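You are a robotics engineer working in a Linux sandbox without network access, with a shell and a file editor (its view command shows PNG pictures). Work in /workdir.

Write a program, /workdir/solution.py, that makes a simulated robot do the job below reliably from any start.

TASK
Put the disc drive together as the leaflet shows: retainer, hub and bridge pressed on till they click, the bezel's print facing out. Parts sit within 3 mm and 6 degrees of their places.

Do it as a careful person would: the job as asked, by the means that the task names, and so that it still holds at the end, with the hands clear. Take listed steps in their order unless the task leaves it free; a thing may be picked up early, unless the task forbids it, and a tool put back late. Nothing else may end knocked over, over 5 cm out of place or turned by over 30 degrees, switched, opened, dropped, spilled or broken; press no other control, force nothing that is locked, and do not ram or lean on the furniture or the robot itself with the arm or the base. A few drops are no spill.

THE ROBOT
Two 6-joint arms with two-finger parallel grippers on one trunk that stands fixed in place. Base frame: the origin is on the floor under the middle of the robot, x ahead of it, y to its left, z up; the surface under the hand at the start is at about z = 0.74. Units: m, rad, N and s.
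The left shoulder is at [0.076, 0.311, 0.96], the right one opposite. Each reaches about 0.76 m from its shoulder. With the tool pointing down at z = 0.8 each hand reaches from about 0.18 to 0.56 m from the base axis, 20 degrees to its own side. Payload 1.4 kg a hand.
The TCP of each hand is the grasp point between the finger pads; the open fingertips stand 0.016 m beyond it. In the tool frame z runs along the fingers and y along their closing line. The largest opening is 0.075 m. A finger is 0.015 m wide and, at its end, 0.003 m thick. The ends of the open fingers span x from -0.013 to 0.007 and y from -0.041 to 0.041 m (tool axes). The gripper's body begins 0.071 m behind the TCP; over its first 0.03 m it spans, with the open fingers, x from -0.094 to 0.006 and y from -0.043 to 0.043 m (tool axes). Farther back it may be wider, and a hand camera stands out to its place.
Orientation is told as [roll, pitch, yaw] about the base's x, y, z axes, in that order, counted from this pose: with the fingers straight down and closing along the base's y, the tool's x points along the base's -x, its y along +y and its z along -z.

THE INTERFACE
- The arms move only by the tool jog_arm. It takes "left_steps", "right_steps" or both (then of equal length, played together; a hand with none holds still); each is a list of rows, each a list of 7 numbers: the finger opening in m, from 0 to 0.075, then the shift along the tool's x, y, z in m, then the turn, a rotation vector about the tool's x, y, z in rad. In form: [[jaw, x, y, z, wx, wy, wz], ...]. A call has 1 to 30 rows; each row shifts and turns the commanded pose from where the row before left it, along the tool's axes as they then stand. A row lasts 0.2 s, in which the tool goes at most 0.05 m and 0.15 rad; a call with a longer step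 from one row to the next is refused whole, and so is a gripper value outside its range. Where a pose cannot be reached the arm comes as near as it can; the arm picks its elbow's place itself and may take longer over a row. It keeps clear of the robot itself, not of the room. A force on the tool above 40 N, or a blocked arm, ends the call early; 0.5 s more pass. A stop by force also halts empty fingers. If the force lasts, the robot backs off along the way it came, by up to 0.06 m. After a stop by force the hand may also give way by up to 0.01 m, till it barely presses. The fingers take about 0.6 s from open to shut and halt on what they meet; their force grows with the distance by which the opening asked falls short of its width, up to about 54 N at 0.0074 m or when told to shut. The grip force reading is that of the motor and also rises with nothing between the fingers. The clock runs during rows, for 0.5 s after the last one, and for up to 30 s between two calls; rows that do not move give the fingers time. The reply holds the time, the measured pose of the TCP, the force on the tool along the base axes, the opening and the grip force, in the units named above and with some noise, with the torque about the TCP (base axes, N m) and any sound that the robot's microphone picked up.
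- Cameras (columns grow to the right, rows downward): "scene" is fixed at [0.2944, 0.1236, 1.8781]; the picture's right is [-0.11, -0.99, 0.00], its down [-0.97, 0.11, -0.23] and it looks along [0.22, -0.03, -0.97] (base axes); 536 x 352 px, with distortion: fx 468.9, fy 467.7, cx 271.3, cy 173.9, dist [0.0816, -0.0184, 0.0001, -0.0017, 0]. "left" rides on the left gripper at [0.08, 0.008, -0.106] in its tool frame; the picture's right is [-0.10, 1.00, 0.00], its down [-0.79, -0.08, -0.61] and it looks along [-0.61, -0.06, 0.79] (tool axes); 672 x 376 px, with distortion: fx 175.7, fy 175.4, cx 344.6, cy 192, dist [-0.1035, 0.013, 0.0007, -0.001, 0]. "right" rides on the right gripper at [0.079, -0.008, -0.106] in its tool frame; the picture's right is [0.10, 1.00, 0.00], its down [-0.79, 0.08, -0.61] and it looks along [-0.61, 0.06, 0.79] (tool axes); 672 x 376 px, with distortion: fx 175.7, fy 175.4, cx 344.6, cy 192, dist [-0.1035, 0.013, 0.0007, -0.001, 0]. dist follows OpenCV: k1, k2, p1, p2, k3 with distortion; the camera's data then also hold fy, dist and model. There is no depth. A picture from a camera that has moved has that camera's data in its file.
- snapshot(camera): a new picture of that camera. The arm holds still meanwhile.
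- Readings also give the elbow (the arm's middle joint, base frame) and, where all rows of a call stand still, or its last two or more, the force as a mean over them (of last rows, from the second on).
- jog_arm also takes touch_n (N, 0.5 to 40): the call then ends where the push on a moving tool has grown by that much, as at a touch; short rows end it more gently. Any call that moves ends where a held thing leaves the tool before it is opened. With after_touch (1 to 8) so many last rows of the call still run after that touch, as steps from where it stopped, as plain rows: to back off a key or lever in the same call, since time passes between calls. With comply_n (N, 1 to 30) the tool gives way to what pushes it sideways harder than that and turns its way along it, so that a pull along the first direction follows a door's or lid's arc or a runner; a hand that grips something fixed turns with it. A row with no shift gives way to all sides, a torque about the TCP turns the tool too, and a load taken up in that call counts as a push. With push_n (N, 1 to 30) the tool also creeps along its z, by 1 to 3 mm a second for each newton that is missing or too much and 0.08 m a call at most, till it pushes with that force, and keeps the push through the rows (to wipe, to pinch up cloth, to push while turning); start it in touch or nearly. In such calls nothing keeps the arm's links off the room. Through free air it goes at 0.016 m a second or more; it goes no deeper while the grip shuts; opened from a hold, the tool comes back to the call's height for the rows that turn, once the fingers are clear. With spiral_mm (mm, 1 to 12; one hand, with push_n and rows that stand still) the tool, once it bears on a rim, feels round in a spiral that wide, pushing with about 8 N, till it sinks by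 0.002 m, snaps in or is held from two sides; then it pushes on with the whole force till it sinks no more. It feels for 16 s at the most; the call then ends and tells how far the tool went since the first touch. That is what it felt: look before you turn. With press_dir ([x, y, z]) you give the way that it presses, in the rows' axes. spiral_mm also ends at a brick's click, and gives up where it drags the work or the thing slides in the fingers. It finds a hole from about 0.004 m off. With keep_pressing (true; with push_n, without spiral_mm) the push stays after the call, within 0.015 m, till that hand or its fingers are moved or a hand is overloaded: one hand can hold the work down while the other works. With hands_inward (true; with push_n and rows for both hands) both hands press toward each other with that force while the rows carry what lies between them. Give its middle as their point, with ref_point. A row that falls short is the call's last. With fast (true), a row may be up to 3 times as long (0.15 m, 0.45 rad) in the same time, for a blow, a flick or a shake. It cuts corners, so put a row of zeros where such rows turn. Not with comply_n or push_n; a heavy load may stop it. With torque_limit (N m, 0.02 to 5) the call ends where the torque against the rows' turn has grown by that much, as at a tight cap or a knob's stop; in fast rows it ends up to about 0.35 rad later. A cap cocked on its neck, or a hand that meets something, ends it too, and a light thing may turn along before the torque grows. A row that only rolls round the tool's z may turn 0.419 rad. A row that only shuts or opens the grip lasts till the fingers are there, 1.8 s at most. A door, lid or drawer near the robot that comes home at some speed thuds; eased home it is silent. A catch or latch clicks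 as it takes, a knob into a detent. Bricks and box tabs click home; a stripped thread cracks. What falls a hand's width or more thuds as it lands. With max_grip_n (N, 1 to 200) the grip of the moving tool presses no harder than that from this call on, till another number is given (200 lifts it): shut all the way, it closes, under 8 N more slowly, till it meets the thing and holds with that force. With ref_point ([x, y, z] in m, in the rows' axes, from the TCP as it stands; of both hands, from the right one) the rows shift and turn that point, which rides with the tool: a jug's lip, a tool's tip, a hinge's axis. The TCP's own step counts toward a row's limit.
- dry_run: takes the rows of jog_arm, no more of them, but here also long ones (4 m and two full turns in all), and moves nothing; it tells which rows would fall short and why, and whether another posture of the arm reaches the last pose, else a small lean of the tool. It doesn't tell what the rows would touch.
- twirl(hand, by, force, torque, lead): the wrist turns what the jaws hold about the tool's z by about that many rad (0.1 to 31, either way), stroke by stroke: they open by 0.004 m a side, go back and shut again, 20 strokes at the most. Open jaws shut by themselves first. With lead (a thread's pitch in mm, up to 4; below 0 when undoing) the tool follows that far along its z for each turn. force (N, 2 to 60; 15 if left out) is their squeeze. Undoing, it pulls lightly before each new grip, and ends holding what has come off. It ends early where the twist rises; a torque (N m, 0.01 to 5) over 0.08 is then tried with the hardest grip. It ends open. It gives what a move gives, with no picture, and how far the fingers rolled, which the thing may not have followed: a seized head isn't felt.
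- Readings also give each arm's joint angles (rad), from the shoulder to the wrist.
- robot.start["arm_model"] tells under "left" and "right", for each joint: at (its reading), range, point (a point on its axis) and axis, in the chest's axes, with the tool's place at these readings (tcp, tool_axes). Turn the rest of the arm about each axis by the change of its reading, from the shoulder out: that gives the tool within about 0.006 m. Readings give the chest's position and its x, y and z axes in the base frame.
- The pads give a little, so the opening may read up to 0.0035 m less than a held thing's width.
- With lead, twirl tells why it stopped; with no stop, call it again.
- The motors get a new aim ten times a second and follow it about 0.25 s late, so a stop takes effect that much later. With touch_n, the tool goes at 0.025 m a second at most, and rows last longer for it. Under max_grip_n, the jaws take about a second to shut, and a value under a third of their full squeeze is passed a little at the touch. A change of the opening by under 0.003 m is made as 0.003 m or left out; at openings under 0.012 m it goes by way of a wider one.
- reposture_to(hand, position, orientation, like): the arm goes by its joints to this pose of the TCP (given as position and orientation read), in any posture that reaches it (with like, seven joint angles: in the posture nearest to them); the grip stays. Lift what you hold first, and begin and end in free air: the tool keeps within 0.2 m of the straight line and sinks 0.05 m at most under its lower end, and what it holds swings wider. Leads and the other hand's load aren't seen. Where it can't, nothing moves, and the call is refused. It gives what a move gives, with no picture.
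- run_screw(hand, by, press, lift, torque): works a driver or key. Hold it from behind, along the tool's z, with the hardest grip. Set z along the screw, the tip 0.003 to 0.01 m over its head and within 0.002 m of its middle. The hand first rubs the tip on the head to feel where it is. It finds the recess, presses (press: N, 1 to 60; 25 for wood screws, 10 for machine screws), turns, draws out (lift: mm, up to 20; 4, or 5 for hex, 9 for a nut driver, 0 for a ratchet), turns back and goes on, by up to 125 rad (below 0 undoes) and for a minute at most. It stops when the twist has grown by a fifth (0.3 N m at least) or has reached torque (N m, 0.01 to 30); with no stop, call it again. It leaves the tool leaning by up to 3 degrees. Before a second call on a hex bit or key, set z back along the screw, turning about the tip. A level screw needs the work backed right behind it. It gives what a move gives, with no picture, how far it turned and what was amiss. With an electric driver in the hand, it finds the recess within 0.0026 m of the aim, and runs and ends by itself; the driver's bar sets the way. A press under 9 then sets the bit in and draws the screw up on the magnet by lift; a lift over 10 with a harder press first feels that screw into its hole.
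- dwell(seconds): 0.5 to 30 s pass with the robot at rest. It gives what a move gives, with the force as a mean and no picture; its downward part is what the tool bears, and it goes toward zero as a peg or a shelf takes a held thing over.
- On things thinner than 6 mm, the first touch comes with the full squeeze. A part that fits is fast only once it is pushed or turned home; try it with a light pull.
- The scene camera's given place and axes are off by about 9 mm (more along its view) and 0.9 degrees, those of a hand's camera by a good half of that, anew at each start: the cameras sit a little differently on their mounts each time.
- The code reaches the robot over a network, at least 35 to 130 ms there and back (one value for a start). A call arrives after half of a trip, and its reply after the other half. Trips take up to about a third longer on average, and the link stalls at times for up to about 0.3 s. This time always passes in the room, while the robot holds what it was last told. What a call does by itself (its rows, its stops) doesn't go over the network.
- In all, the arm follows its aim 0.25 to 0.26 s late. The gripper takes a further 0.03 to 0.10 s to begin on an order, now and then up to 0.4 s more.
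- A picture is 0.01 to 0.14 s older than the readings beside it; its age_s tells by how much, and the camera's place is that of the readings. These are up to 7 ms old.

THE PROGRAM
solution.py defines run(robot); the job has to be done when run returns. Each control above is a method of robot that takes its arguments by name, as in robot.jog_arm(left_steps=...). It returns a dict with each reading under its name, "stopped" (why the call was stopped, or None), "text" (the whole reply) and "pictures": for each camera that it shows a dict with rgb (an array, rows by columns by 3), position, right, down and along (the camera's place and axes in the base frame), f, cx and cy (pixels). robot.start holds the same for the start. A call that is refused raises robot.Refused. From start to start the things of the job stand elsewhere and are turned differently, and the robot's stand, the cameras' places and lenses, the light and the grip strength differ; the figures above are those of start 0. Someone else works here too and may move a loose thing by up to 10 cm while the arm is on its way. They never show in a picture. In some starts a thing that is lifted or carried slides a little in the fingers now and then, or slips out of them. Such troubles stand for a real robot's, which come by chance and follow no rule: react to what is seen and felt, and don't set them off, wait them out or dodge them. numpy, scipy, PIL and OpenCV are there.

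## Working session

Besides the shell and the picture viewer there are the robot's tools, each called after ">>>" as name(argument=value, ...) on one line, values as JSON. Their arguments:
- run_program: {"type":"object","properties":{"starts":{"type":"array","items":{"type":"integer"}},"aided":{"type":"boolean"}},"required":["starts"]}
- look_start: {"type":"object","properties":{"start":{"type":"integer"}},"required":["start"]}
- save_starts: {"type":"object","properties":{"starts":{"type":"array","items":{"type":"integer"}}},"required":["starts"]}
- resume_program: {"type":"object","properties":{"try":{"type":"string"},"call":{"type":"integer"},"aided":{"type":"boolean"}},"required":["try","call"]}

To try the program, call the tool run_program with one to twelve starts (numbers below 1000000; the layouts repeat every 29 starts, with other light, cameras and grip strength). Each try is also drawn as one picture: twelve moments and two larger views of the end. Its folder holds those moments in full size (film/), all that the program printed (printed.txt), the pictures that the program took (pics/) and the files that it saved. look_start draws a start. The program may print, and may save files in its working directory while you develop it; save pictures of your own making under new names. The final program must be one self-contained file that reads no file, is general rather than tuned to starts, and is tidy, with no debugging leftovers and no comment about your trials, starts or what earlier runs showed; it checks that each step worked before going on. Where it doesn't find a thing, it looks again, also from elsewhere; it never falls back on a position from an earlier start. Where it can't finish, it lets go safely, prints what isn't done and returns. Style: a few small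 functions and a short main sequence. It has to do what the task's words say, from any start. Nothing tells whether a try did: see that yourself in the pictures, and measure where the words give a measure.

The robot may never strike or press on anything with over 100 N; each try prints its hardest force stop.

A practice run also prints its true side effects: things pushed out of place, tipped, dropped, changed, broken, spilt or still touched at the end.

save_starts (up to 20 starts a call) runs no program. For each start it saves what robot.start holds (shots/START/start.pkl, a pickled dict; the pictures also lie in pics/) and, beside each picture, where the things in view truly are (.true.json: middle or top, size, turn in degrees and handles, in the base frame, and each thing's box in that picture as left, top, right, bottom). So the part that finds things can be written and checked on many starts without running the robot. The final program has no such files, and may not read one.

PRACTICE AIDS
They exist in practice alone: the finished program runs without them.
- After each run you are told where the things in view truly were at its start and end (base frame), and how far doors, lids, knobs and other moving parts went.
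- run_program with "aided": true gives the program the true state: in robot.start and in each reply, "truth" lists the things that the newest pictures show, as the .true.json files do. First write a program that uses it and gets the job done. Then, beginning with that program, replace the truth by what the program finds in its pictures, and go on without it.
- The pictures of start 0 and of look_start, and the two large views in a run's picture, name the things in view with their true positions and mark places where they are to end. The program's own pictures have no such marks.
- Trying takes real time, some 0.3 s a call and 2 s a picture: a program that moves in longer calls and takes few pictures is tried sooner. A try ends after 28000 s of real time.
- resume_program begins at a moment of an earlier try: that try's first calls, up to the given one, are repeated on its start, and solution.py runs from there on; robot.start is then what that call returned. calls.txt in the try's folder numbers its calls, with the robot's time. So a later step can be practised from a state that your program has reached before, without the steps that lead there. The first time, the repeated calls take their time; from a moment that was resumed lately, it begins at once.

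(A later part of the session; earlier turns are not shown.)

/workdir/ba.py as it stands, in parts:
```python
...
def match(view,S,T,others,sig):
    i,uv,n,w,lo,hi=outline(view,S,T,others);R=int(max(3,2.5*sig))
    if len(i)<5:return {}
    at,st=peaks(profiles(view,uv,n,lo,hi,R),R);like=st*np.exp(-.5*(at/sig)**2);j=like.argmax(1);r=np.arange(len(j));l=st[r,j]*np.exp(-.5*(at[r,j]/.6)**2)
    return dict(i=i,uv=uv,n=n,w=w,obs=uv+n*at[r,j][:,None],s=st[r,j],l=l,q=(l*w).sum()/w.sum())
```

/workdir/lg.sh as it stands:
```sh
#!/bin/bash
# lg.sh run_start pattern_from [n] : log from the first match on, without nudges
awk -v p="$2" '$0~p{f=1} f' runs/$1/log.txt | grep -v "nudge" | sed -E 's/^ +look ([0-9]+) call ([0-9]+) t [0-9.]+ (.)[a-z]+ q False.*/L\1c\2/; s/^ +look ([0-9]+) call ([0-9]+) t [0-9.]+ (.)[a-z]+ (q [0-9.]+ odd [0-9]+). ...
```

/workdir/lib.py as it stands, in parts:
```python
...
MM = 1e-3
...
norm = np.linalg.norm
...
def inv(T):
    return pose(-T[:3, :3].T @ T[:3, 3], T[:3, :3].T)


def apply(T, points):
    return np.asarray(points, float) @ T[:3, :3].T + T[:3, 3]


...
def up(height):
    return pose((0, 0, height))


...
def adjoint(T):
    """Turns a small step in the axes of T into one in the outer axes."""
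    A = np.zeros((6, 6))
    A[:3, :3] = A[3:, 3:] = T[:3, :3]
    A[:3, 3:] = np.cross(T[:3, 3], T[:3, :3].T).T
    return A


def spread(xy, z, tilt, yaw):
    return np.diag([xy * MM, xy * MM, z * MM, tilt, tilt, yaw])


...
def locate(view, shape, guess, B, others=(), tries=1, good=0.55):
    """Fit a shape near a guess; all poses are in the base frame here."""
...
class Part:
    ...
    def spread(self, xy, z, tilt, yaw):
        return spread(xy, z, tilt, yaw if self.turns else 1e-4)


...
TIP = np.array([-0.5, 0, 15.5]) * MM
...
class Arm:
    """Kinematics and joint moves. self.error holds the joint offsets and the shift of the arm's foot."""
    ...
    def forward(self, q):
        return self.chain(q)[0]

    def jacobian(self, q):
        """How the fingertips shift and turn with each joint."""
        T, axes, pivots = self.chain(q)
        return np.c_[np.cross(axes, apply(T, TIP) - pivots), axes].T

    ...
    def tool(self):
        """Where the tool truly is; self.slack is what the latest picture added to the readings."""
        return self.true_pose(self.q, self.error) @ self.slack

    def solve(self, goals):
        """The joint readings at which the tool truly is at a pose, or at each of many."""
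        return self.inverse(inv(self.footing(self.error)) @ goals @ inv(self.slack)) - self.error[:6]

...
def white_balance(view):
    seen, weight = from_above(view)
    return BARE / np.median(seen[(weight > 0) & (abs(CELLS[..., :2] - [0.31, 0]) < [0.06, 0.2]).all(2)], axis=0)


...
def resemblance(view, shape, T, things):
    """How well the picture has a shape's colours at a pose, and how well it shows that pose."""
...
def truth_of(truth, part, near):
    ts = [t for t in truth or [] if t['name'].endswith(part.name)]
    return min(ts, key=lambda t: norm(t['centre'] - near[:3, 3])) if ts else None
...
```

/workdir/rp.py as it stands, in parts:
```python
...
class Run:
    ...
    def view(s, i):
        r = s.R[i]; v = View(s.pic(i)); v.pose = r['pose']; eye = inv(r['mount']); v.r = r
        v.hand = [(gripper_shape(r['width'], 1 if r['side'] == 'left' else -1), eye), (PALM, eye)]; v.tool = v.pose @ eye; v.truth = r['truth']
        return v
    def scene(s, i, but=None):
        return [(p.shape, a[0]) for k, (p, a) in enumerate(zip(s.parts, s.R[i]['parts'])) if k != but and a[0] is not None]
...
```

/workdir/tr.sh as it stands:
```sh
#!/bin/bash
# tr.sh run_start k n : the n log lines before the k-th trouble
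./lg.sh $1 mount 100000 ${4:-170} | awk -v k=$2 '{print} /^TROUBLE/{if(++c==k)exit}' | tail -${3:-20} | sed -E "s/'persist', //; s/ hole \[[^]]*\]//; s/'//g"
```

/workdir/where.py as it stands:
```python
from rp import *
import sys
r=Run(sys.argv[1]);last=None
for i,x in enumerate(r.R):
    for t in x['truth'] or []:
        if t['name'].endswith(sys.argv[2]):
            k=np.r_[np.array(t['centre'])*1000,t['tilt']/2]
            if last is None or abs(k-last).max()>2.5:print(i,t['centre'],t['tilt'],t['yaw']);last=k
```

```bash
cd /workdir && awk '/look 605 /{f=1} f{print} /TROUBLE/&&f{exit}' runs/017_start124/log.txt | sed -E 's/ +/ /g; s/q False.*//' | cut -c1-150; echo; python3 where.py 017_start122 bezel; ./tr.sh 017_start122 9 22
```

```text
 look 605 call 2100 t 2186.3 right 
 hold 0.589 [ 0.08 0.1 -0.06 2.4 -1.18 -3.68] hole [0. 0.] err [ 0.1 -2.3 -0.9] true-seat [167.9 8. 64. ] tilt 1
 sink 6.949 short 4.343 [ 0. 19. -10. 8. 3. 0.]
 sink 8.0 short 8.0 [ 3. 15. -21. 23. 4. 0.]
PART bezel 0.865 right 0.0
 look 606 call 2113 t 2203.2 right 
 spot bezel 0.605 [ -1.46 -1.64 -1.21 -4.91 -10.97 2.46] z 0.0 tilt 0
 look 607 call 2116 t 2205.1 right 
 spot bezel 0.577 [ -0.88 0.13 -1.59 -1.58 -12.11 -2.06] z 0.078 tilt 0
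 line_up 0 height -1.597 off [ 10.01 3.23 -1.38 11.06 -39.5 -2.62]
 nudge [ 0. -25.55 0. -0. 0. 0. ] left [-2. 6.45 4. 0. -2. 0. ]
 look 608 call 2119 t 2206.7 right 
 spot bezel 0.559 [ -0.79 -0.47 -1.84 2.8 -11.95 1.45] z 0.126 tilt 0
 line_up 1 height 5.753 off [ 9.21 2.93 -0.93 9.83 -36.16 -3.19]
 nudge [ 0. 0. -0. -37.19 4.5 3.19] left [ 0. 0. 0. -9.19 -3.5 -6.81]
 look 609 call 2122 t 2208.3 right 
 spot bezel 0.558 [ -1.07 -0.81 -1.39 -4.83 -13.36 -1. ] z 0.085 tilt 0
 line_up 2 height 5.915 off [ 2.23 1.26 -0.06 6.17 -9.11 6.04]
 look 610 call 2125 t 2210.3 right 
 spot bezel 0.155 [-0.06 -0.47 1.43 14.18 5.03 6.1 ] z 0.078 tilt 89
TROUBLE the bezel is not where it was ['persist', 'mount', 'take', 'reach_for', 'line_up', 'sight']

0 [0.719, -0.089, 0.755] 0 -79.0
545 [0.731, -0.087, 0.746] 90 -79.0
615 [0.736, -0.086, 0.746] 90 -79.0
618 [0.746, -0.081, 0.746] 90 -80.0
 sink 15.185 short 0.563 [ 2. 35. 1. -9. -2. 1.]
L535c1852 q 0.587 odd 3 hold 0.511 [-0.1 0.2 0. 0. -0. -0. ] err [-1.8 -0.2 -1.4] true-seat [2. 0. 3.5] tilt 1
 SUNK 0 5.884 [-0.4 -0.0 2.0 6.1 20.1 -0.1]
L536c1853 q 0.576 odd 3 hold 0.516 [-0.1 0.3 0. 0. -0. -0. ] err [-1.7 -0.3 -1.3] true-seat [2. 0. 3.5] tilt 1
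 press 3 [-3.8 -4.5 6.1] [-0.1 -0.7 -0.3 -3.4 0.5 1.0] 0
L537c1858 q 0.565 odd 4 hold 0.526 [-0.1 0.3 0. 0. -0. -0. ] err [-1.9 -0.3 -1.3] true-seat [2. 0. 3.5] tilt 1
 HOME 0 3.473
L538c1859 q 0.566 odd 1 hold 0.504 [-0.1 0.2 0. 0. -0. 0. ] err [-1.7 -0.3 -1.3] true-seat [2. 0. 3.5] tilt 1
L539c1864 q 0.564 odd 1DONE clamp 0.564 0.743 0.949 [ -0.2 0.2 0.2 3.1 -14.3 0. ] err [-1. 1. -1.5] true-seat [ 1. -1. 1.5] tilt 0
STEP bezel 0
SHIFT bezel right (0, 0, 0) tilt 0.8 lean -0.8 cost 3.204 0.227 elbow 0.924 [ 0.7 -0.0]
L540c1867 spot bezel 0.482 [-0.6 -1.1 2.5 8.4 1.1 5.2] z 0.0 tilt 0
L541c1870 spot bezel 0.342 [ 1.5 0.0 0.6 -1.3 -4.0 -2.7] z 0.2 tilt 0
 line_up 0 height 2.828 off [ 3.8 3.3 4.6 19.5 -19.8 2.1 ]
L542c1873 spot bezel 0.3 [ 0.9 -0.9 0.6 -0.1 -4.7 0.0] z 0.131 tilt 0
 line_up 1 height 2.679 off [ 3.6 2.9 4.3 18.4 -18.4 0.7]
L543c1876 spot bezel 0.349 [ 0.9 -0.4 1.1 0.9 -2.7 1.4] z -0.015 tilt 0
 line_up 2 height 6.497 off [ 3.3 2.9 4.0 17.2 -17.2 2.2]
L544c1879 spot bezel 0.354 [ 1.1 -0.2 0.8 -1.3 -3.8 -1.6] z 0.058 tilt 0
 line_up 3 height 6.848 off [ 1.3 0.4 1.5 6.1 -6.2 -3.9]
L545c1882 spot bezel 0.182 [-0.7 -1.5 -0.2 0.3 -0.2 5.7] z 0.045 tilt 90
TROUBLE the bezel is not where it was [mount, shift, take, reach_for, line_up, sight]
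```

```bash
cd /workdir && cat > fr.py <<'E'
from rp import *
S=pickle.load(open('shots/5/start.pkl','rb'));A={s:Arm(None,s,S) for s in('left','right')}
def load(pat='017_*'):
    D=[]
    for f in sorted(glob.glob(f'runs/{pat}/plays.pkl')):
        P=pickle.load(open(f,'rb'));prev={}
        for side,aims,q,F,w,n in P:
            q0=prev.get(side);prev[side]=q
            if q0 is None or len(aims)<4 or abs(aims[-2]-aims[-4]).max()>1e-9 or abs(aims[-1]-aims[-2]).max()<1e-9:continue
            a=A[side];s=np.sign(np.round(aims[-2]-aims[-1],6));ok=(s*(q-q0)>[.004,.006,.008,.002,.002,.003])
            if len(aims)>5:ok&=s*(aims[-4]-aims[-5])>0.001
            tip=apply(a.forward(q),TIP)
            D.append(dict(run=f[5:-10]+side[0],q=q,q0=q0,s=s,ok=ok,res=aims[-2]-q,J=a.jacobian(q),tip=tip,n=len(aims),w=w,look=n,T=a.forward(q)))
    return D
E
cat > t.py <<'E'
from fr import *
D=load();pickle.dump(D,open('v/D.pkl','wb'));print(len(D))
runs=sorted({d['run'] for d in D})
for j in range(6):
    print('joint',j)
    M=[]
    for r in runs:
        d=[x for x in D if x['run']==r and x['ok'][j] and x['q'][2]>1.0]
        s=np.array([x['s'][j] for x in d]);y=np.array([x['res'][j] for x in d])*1e3;g=np.array([-x['J'][2,j] for x in d]);g=g-[0,.35,.25,0,0,0][j]
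        X=np.c_[s,s*g,s*0+1,g];w=np.ones(len(y))
        for _ in range(6):
            b=np.linalg.solve(X.T@(X*w[:,None])+np.diag([0,1,0,1])*.01+1e-6*np.eye(4),X.T@(w*y));e=y-X@b;w=1/(1+(e/6)**2)
        M.append([len(y),*b,np.median(abs(e))*1.48])
    M=np.array(M);print(' mean',M.mean(0),'sd',M.std(0))
E
python3 t.py
```

```text
5355
joint 0
 mean [94.5   8.36  0.   -0.47  0.    3.54] sd [41.58  1.16  0.    3.03  0.    1.15]
joint 1
 mean [166.2   25.73  41.8   -2.23 -20.8    5.72] sd [83.28  1.82 12.43  3.47 13.55  3.24]
joint 2
 mean [141.6   18.18   9.36  -4.86   0.91   7.85] sd [62.52  2.6  13.63  6.89 21.3   3.38]
joint 3
 mean [211.3   18.6   22.53   1.58  -1.81   5.95] sd [109.63   7.63   9.64   8.42  19.81   2.13]
joint 4
 mean [114.85  15.11   6.11  -0.9   -5.56   3.25] sd [63.14  1.96 29.67  4.85 54.56  2.02]
joint 5
 mean [122.9   14.28  -0.59   0.09  -1.18   3.71] sd [49.88  1.53  7.13  2.28 21.25  0.9 ]
```

```bash
cd /workdir && cat > t.py <<'E'
from fr import *
D=pickle.load(open('v/D.pkl','rb'));runs=sorted({d['run'] for d in D})
def design(d,feat):
    s=d['s'];J=d['J'];g=-J[2]-[0,.35,.25,0,0,0];big=np.tanh(abs(d['q']-d['q0'])/.08)
    F={'a':np.diag(s),'c':np.eye(6),'b':np.diag(s*g)[:,1:4],'d':np.diag(g)[:,1:4],'x':np.linalg.inv(J)[:,:3],'m':np.diag(s*(d['n']>4)),'k':np.diag(s*big)}
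    return np.hstack([F[k] for k in feat])
def ev(feat,sd,drift={},learn=True):
    X=[design(d,feat) for d in D];Xa=np.vstack([x[d['ok']] for x,d in zip(X,D)]);y=np.hstack([d['res'][d['ok']] for d in D])*1e3;w=np.ones(len(y))
    for _ in range(5):b0=np.linalg.solve(Xa.T@(Xa*w[:,None])+1e-3*np.eye(Xa.shape[1]),Xa.T@(w*y));w=1/(1+((y-Xa@b0)/8)**2)
    n={'a':6,'c':6,'b':3,'d':3,'x':3,'m':6,'k':6}
    v=lambda m:np.hstack([np.broadcast_to(m.get(k,0),n[k]) for k in feat])
    E=[];last=None;st={}
    for x,d in zip(X,D):
        b,P=st.get(d['run'],(b0,np.diag(v(sd)**2.)));ok=d['ok']
        if not ok.any():continue
        e=(d['res']*1e3-x@b)*ok;c=d['J'][:3]@e;E.append([*c,d['n']>4,-d['J'][2,1],*e,*ok])
        Ji=np.linalg.inv(d['J'])[:,:3];R=(Ji@Ji.T*.8**2+np.diag([2,3,4,2,2.5,3.])**2)[ok][:,ok];H=x[ok];P=P+np.diag(v(drift)**2)
        Sg=H@P@H.T+R;odd=e[ok]@np.linalg.solve(Sg,e[ok])/ok.sum();K=P@H.T@np.linalg.inv(Sg*max(1,odd/2))
        if learn:st[d['run']]=b+K@e[ok],P-K@H@P
    E=np.array(E);r=norm(E[:,:3],axis=1);L=E[:,3]>0
    f=lambda m:np.percentile(r[m],[50,90,98]).round(1)
    print(feat,'nudge',f(~L),'glide',f(L),'near',f(L&(E[:,4]<.27)),'far',f(L&(E[:,4]>.5)),'j',np.array([np.median(abs(E[E[:,11+j]>0,5+j]))*1.48 for j in range(6)]).round(1));return b0,st
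sd=dict(a=[1.2,2,2.6,6,2,1.5],c=[3,3.5,6,6,4,2],b=10,d=15,x=2,m=1,k=1)
ev('ac',sd,learn=False);ev('acbd',sd,learn=False);ev('ac',sd,dict(c=.5,a=.2));ev('acbd',sd,dict(c=.5));
b,st=ev('acbdx',sd,dict(x=.1));print(b);print(np.std([s[0] for s in st.values()],0))
ev('acbdx',sd,dict(x=.2,c=.2));ev('acbdx',{**sd,'b':0,'d':0},dict(x=.2,c=.2));print(ev('acbdxm',sd,dict(x=.2,c=.2))[0]);print(ev('acbdxk',sd,dict(x=.2,c=.2))[0])
E
python3 t.py
```

```text
ac nudge [ 1.7  6.  14.8] glide [ 3.   7.1 16.7] near [ 3.3  5.8 12.3] far [ 3.6 12.4 24.6] j [ 4.5  8.6 10.   7.8  4.3  4.2]
acbd nudge [ 1.7  5.5 15.5] glide [ 2.6  6.5 15.4] near [ 2.4  5.4 11.8] far [ 3.4 10.4 22.6] j [ 4.5  6.4 10.1  7.8  4.3  4.2]
ac nudge [1.1 4.3 8.8] glide [ 2.5  5.6 13.6] near [ 2.7  5.  10.2] far [ 3.1  9.2 21.1] j [3.4 7.1 7.4 5.5 2.6 3.4]
acbd nudge [1.1 3.7 8.1] glide [ 2.   4.9 11.5] near [ 1.8  4.  10.5] far [ 2.7  7.1 17.3] j [3.4 5.1 7.5 5.4 2.6 3.4]
acbdx nudge [1.1 3.8 9. ] glide [ 1.9  4.6 14.5] near [ 1.6  3.5 11. ] far [ 2.5  6.8 19.6] j [3.1 4.7 6.6 4.9 3.  3.2]
[  8.69  25.85  17.26  17.29  15.22  14.57   0.06  -3.4    0.77  -4.34  -0.59   0.75  42.27  13.56  23.76 -19.99  -0.55   7.59   0.55  -0.05   0.7 ]
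[0.78 0.81 1.   1.73 1.62 1.19 1.43 1.69 1.93 1.3  2.46 1.01 4.41 5.51 5.53 5.52 7.16 5.66 1.89 1.67 3.31]
acbdx nudge [1.  3.3 7.5] glide [ 1.8  4.5 13.3] near [ 1.6  3.3 10.1] far [ 2.4  6.6 15.7] j [3.  4.7 6.5 5.  2.6 3.1]
acbdx nudge [1.  3.3 7.4] glide [ 1.8  4.5 13.7] near [ 1.6  3.4 10.2] far [ 2.5  6.6 16.1] j [3.  4.6 6.5 5.1 2.6 3.1]
acbdxm nudge [1.1 3.8 7.6] glide [ 1.8  4.5 13.5] near [ 1.6  3.4 10. ] far [ 2.4  6.6 15.8] j [2.9 4.7 6.6 5.  2.6 3.1]
[ 15.72  27.01  25.73  16.89  15.58  13.97   0.04  -3.63   0.31  -3.8   -0.58   0.78  42.26  13.63  23.37 -18.75  -2.2    8.14   0.56  -0.05   0.52  -7.07  -1.46  -8.7    0.64  -0.62   0.82]
acbdxk nudge [1.  3.4 7.7] glide [ 1.8  4.5 13.3] near [ 1.7  3.4 10.3] far [ 2.4  6.8 15.9] j [2.8 4.6 6.5 5.  2.7 3.1]
[ 11.4   28.09  22.31  16.9   15.34  14.15   0.05  -3.57  -0.01  -3.68  -0.6    0.76  40.78  12.75  23.19 -17.83  -1.79   8.29   0.52  -0.05   0.5   -3.4   -3.03  -6.1    0.63  -0.46   0.75]
```

```bash
cd /workdir && for k in 6 7 8; do ./tr.sh 017_start126 $k 7 400 | sed -E 's/the force on the tool passed.*"/.../; s/the force on the tool passed.*\[/... [/' | cut -c1-200; echo; done; ./lg.sh 017_start122 "look 320 " 100000 | awk '/^STEP/{exit}1' | grep -E "SUNK|HOME|DONE|grip" ; python3 where.py 017_start126 "white gear" | head -3
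```

```text
L362c1265 q 0.6 odd 0 hold 0.266 [-0.4 -0.9 -0. 0. 0. -0. ] err [-0.1 0.4 -2. ] true-seat [0.4 0.2 1.5] tilt 0
L363c1270 q 0.674 odd 10DONE orange damper 0.674 0.451 0.795 [ 0.6 0.3 0.0 -1.8 3.3 -0. ] err [-0.3 -0.4 -0.5] true-seat [0.3 0.4 0.5] tilt 1
STEP white gear 0
PART white gear 0.073 right 0.0
L364c1277 spot white gear 0.797 [-0.6 -2.7 -0.1 -0.4 1.1 0. ] z 0.0 tilt 0
L365c1280 spot white gear 0.028 [ 3.9 3.3 2.7 0.0 0.1 -0. ] z -0.058 tilt 0
TROUBLE the white gear is not where it was [mount, take, reach_for, line_up, <lambda>, sight]

 line_up 1 height 10.903 off [-1.6 2.1 0.0 10.1 5.5 -1.8]
L465c1618 spot deck 0.473 [-0.4 0.1 0.8 -5.1 4.4 0.0] z 0.243 tilt 0
 line_up 2 height 1.857 off [ 1.0 -0.0 0.0 0.2 -4.7 4.7]
L466c1621 spot deck 0.457 [ 0.1 0.2 0.2 -7.6 5.1 -1.9] z 0.282 tilt 0
 line_up 3 height 7.879 off [ 0.8 0.4 0.1 2.5 -4.1 4.9]
 !! 1561.5 stopped in row 3 (left hand): ... [stopped in row 3 (left hand): the force on the tool passed its limit at 40 N (the readings are from after the stop); the commanded pose is now the measure
TROUBLE stopped in row 3 (left hand): ... [mount, take, reach_for, touch_down, sink, play]

 line_up 0 height 2.1 off [ 6.1 -4.5 -0.3 -17.9 -23.3 -1.8]
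L595c2080 spot bezel 0.384 [ 1.3 0.0 -1.7 0.3 -15.5 0.6] z -0.501 tilt 0
 line_up 1 height 7.517 off [ 5.8 -4.6 -0.2 -18.7 -22.2 -1.2]
L596c2083 spot bezel 0.488 [ 0.7 -0.1 -0.2 -9.8 6.3 -2.5 ] z -0.624 tilt 0
 line_up 2 height 7.592 off [-1.0 0.6 -0.0 2.9 4.4 -3.5 ]
 !! 1988.5 stopped in row 3 (left hand): ... [stopped in row 3 (left hand): the force on the tool passed its limit at 40 N (the readings are from after the stop); the commanded pose is now the measure
TROUBLE stopped in row 3 (left hand): ... [mount, take, reach_for, touch_down, sink, play]

 gripped 10.3 14 at [-0.7 0. 16.6 ]
 SUNK 0 -1.329 [ 0.4 -2.0 19.3 -2.4 -8.3 1.5 ]
 SUNK 1 1.399 [-0.0 1.1 16.5 7.7 -0.7 1.1 ]
 SUNK 2 -2.052 [ 0.5 -1.7 20.0 -7.8 -0.6 1.2]
 SUNK 3 5.149 [-1.1 4.3 12.7 23.7 8.1 -0.9]
 HOME 0 -2.675
L363c1230 q 0.674 odd 2DONE orange damper 0.674 0.033 0.064 [-0.0 0.0 -0. -0.0 0.0 -0. ] err [14.7 9.9 -1.5] true-seat [-14.7 -9.9 1.5] tilt 90
0 [0.425, -0.071, 0.748] 0 -168.0
20 [0.466, -0.191, 0.821] 0 -159.0
21 [0.462, -0.195, 0.748] 0 -159.0
```

```bash
cd /workdir && grep -h DONE runs/017_*/log.txt | python3 -c "
import sys,re,collections,numpy as np
np.set_printoptions(precision=2,suppress=True,linewidth=200)
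D=collections.defaultdict(list)
for l in sys.stdin:
    m=re.match(r'DONE ([a-z ]+) ([\d.]+) ([\d.]+) ([\d.]+) \[([^]]*)\].*true-seat \[([^]]*)\] tilt (\d+)',l)
    if not m:print(l);continue
    v=[float(m[2]),float(m[3]),float(m[4]),np.linalg.norm(np.array(m[5].split(),float)[:3]),*map(float,m[6].split()),int(m[7])]
    if v[-1]>3 or abs(np.array(v[4:7])).max()>2.5:print(l)
    else:D[m[1]].append(v)
for k,v in D.items():v=np.array(v);print(k,len(v),'min',v[:,:3].min(0),'med',np.median(v[:,:3],0),'maxoff',v[:,3].max().round(1),'true',v[:,4:7].mean(0))
"
```

```text
DONE orange damper 0.674 0.033 0.064 [-0.01  0.05 -0.   -0.04  0.02 -0.  ] err [14.7  9.9 -1.5] true-seat [-14.7  -9.9   1.5] tilt 90

DONE hub 0.608 0.637 0.889 [ 0.54  1.41  0.18 -6.04 -0.4  -0.  ] err [ 0.  -1.  -3.5] true-seat [0.  1.  3.5] tilt 2

blue damper 20 min [0.49 0.29 0.67] med [0.58 0.36 0.75] maxoff 2.1 true [ 0.12 -0.11  0.9 ]
orange damper 18 min [0.57 0.36 0.69] med [0.61 0.42 0.73] maxoff 1.5 true [-0.15  0.07  0.22]
white gear 9 min [0.54 0.58 0.82] med [0.61 0.71 0.89] maxoff 0.6 true [-0.13 -0.16  0.  ]
yellow gear 9 min [0.57 0.51 0.65] med [0.61 0.55 0.69] maxoff 0.6 true [0.08 0.11 0.11]
grey gear 8 min [0.53 0.61 0.82] med [0.62 0.74 0.93] maxoff 0.6 true [0.1  0.09 0.25]
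retainer 7 min [0.57 0.44 0.74] med [0.63 0.5  0.8 ] maxoff 0.9 true [0.11 0.06 0.79]
deck 7 min [0.51 0.54 0.69] med [0.57 0.61 0.89] maxoff 1.1 true [-0.14 -0.64  0.86]
hub 6 min [0.54 0.54 0.83] med [0.58 0.61 0.87] maxoff 1.3 true [-0.2  -0.62  2.17]
bridge 6 min [0.56 0.54 0.9 ] med [0.61 0.58 0.95] maxoff 1.1 true [-0.15 -0.12  1.67]
clamp 5 min [0.55 0.65 0.94] med [0.59 0.71 0.94] maxoff 0.8 true [ 0.7  -1.02  2.1 ]
bezel 3 min [0.52 0.56 0.85] med [0.54 0.59 0.88] maxoff 1.3 true [ 0.77 -0.27  0.  ]
```

```bash
cd /workdir && cat > t.py <<'E'
from rp import *
import collections
D=collections.defaultdict(list)
for d in sorted(glob.glob('runs/017_*')):
    r=Run(d[5:]);g={};last=None
    for i,x in enumerate(r.R):
        if x['side'] not in g:g[x['side']]=white_balance(r.view(i))
        k=next((k for k,a in enumerate(x['parts']) if a[2] is not None),None)
        if k is not None and k!=last:
            v=r.view(i);v.img=v.img*np.float32(g[x['side']]);p=r.parts[k];T0=v.tool@x['parts'][k][2]
            B=p.spread(2,.3,.02,.02) if p.turns else p.spread(1.5,.01,1e-4,0)
            T,q,_=locate(v,p.shape,T0,B,r.scene(i,k),tries=2);like=resemblance(v,p.shape,T,r.scene(i,k))[0]
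            t=truth_of(x['truth'],p,T);D[p.name].append((round(like,2),round(q,2),d[-3:],i,t and t['tilt']))
        last=k
for k,v in D.items():print(k,len(v),np.median([a[:2] for a in v],0),[tuple(map(str,a)) and ' '.join(map(str,a)) for a in sorted(v)[:5]])
E
python3 t.py
```

```text
orange damper 39 [0.55 0.27] ['0.4 0.27 122 275 0', '0.42 0.33 120 175 1', '0.43 0.24 122 259 0', '0.43 0.24 124 103 2', '0.45 0.22 125 97 1']
grey gear 12 [0.79 0.46] ['0.7 0.39 124 379 2', '0.74 0.37 122 403 1', '0.75 0.45 121 27 1', '0.76 0.43 120 351 0', '0.77 0.51 118 165 1']
frame 10 [0.92 0.56] ['0.91 0.51 120 43 2', '0.91 0.56 126 58 1', '0.91 0.62 122 187 2', '0.92 0.53 116 34 2', '0.92 0.57 125 35 2']
blue damper 23 [0.57 0.28] ['0.37 0.37 121 121 1', '0.38 0.28 126 126 0', '0.48 0.33 120 69 1', '0.53 0.24 125 44 1', '0.53 0.28 116 45 0']
white gear 16 [0.73 0.35] ['0.61 0.28 121 220 1', '0.63 0.35 116 136 1', '0.68 0.44 122 17 1', '0.69 0.28 119 17 1', '0.7 0.32 125 19 1']
yellow gear 12 [0.61 0.39] ['0.52 0.46 119 159 2', '0.55 0.33 124 362 0', '0.6 0.4 117 387 1', '0.6 0.4 120 36 0', '0.61 0.31 119 166 1']
retainer 17 [0.52 0.27] ['0.28 0.19 121 289 13', '0.36 0.21 121 568 90', '0.38 0.25 122 439 1', '0.43 0.26 126 444 1', '0.45 0.25 121 654 90']
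deck 12 [0.81 0.43] ['0.69 0.43 119 28 2', '0.76 0.47 119 220 1', '0.79 0.33 116 286 1', '0.8 0.42 122 471 2', '0.8 0.43 120 389 2']
hub 10 [0.75 0.34] ['0.68 0.16 118 18 1', '0.68 0.3 122 488 0', '0.73 0.34 120 405 1', '0.75 0.32 116 314 1', '0.75 0.37 119 243 1']
bridge 12 [0.85 0.61] ['0.75 0.62 126 546 1', '0.77 0.63 122 516 1', '0.79 0.49 118 248 0', '0.81 0.61 120 479 1', '0.82 0.59 116 329 0']
clamp 9 [0.75 0.48] ['0.7 0.24 116 360 1', '0.7 0.44 117 30 1', '0.71 0.41 121 58 1', '0.73 0.51 116 367 1', '0.75 0.56 126 561 2']
bezel 8 [0.74 0.45] ['0.59 0.41 126 613 0', '0.61 0.4 116 411 1', '0.68 0.5 121 84 1', '0.74 0.48 125 28 1', '0.75 0.44 118 296 5']
```

```bash
cd /workdir && cat > t.py <<'E'
from rp import *
import collections
D=collections.defaultdict(list);rng=np.random.default_rng(0);t0=time.time()
def both(v,p,G,sc):
    B=p.spread(2,.3,.02,.02) if p.turns else p.spread(1.5,.01,1e-4,0)
    W=adjoint(inv(G))@np.diag([1.5*MM,.5*MM,6*MM,.01,.1 if p.turns else .01,.01])
    out=[]
    for b,n in((B,2),(W,3)):
        T,q,_=locate(v,p.shape,v.tool@G,b,sc,tries=n);out.append((q*resemblance(v,p.shape,T,sc)[0],inv(v.tool)@T))
    return out
for d in sorted(glob.glob('runs/017_*')):
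    r=Run(d[5:]);g={};last=None
    for i,x in enumerate(r.R):
        if x['side'] not in g:g[x['side']]=white_balance(r.view(i))
        k=next((k for k,a in enumerate(x['parts']) if a[2] is not None),None)
        if k and (k!=last or i%9==0):
            v=r.view(i);v.img=v.img*np.float32(g[x['side']]);p=r.parts[k];G=x['parts'][k][2];sc=r.scene(i,k)
            (a,A),(b,Bq)=both(v,p,G,sc)
            if b>1.4*a+.02:print(d[-3:],i,p.name,round(a,2),round(b,2),(Bq-A)[:3,3]*1e3)
            if k!=last:
                dz=rng.choice([4,8]);(a,A2),(b,B2)=both(v,p,up(-dz*MM)@G,sc);D[p.name,int(dz)].append((b>1.4*a+.02,norm((B2-A)[:3,3])*1e3,norm((A2-A)[:3,3])*1e3))
        last=k
for k,v in sorted(D.items()):print(k,len(v),np.mean(v,0))
print(time.time()-t0)
E
python3 t.py
```

```text
116 214 retainer 0.11 0.33 [-1.87  1.5   5.99]
116 411 bezel 0.24 0.38 [ 0.21 -0.44 -2.79]
118 18 hub 0.11 0.33 [ 1.11 -0.72  5.3 ]
121 289 retainer 0.05 0.16 [ -0.65   0.83 -10.3 ]
122 24 hub 0.25 0.37 [-2.7   0.29  4.55]
('bezel', 4) 4 [0.   2.68 3.96]
('bezel', 8) 4 [0.75 1.74 8.43]
('blue damper', 4) 7 [0.14 2.06 4.98]
('blue damper', 8) 16 [0.81 2.32 8.76]
('bridge', 4) 6 [0.5  0.33 3.41]
('bridge', 8) 6 [1.   0.42 9.11]
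('clamp', 4) 3 [0.   0.65 5.71]
('clamp', 8) 6 [0.67 2.35 8.26]
('deck', 4) 6 [0.17 0.1  1.26]
('deck', 8) 6 [ 1.    1.02 10.18]
('grey gear', 4) 5 [0.   0.9  5.19]
('grey gear', 8) 7 [0.71 1.19 8.8 ]
('hub', 4) 5 [0.4  2.01 4.74]
('hub', 8) 5 [0.8  2.58 8.67]
('orange damper', 4) 20 [0.05 2.09 4.79]
('orange damper', 8) 19 [0.79 2.11 8.32]
('retainer', 4) 8 [0.38 2.47 4.96]
('retainer', 8) 9 [0.56 3.91 8.55]
('white gear', 4) 7 [0.   1.58 5.13]
('white gear', 8) 9 [0.56 1.85 8.93]
('yellow gear', 4) 7 [0.   0.97 4.6 ]
('yellow gear', 8) 5 [0.6  1.52 8.65]
149.85406851768494
```

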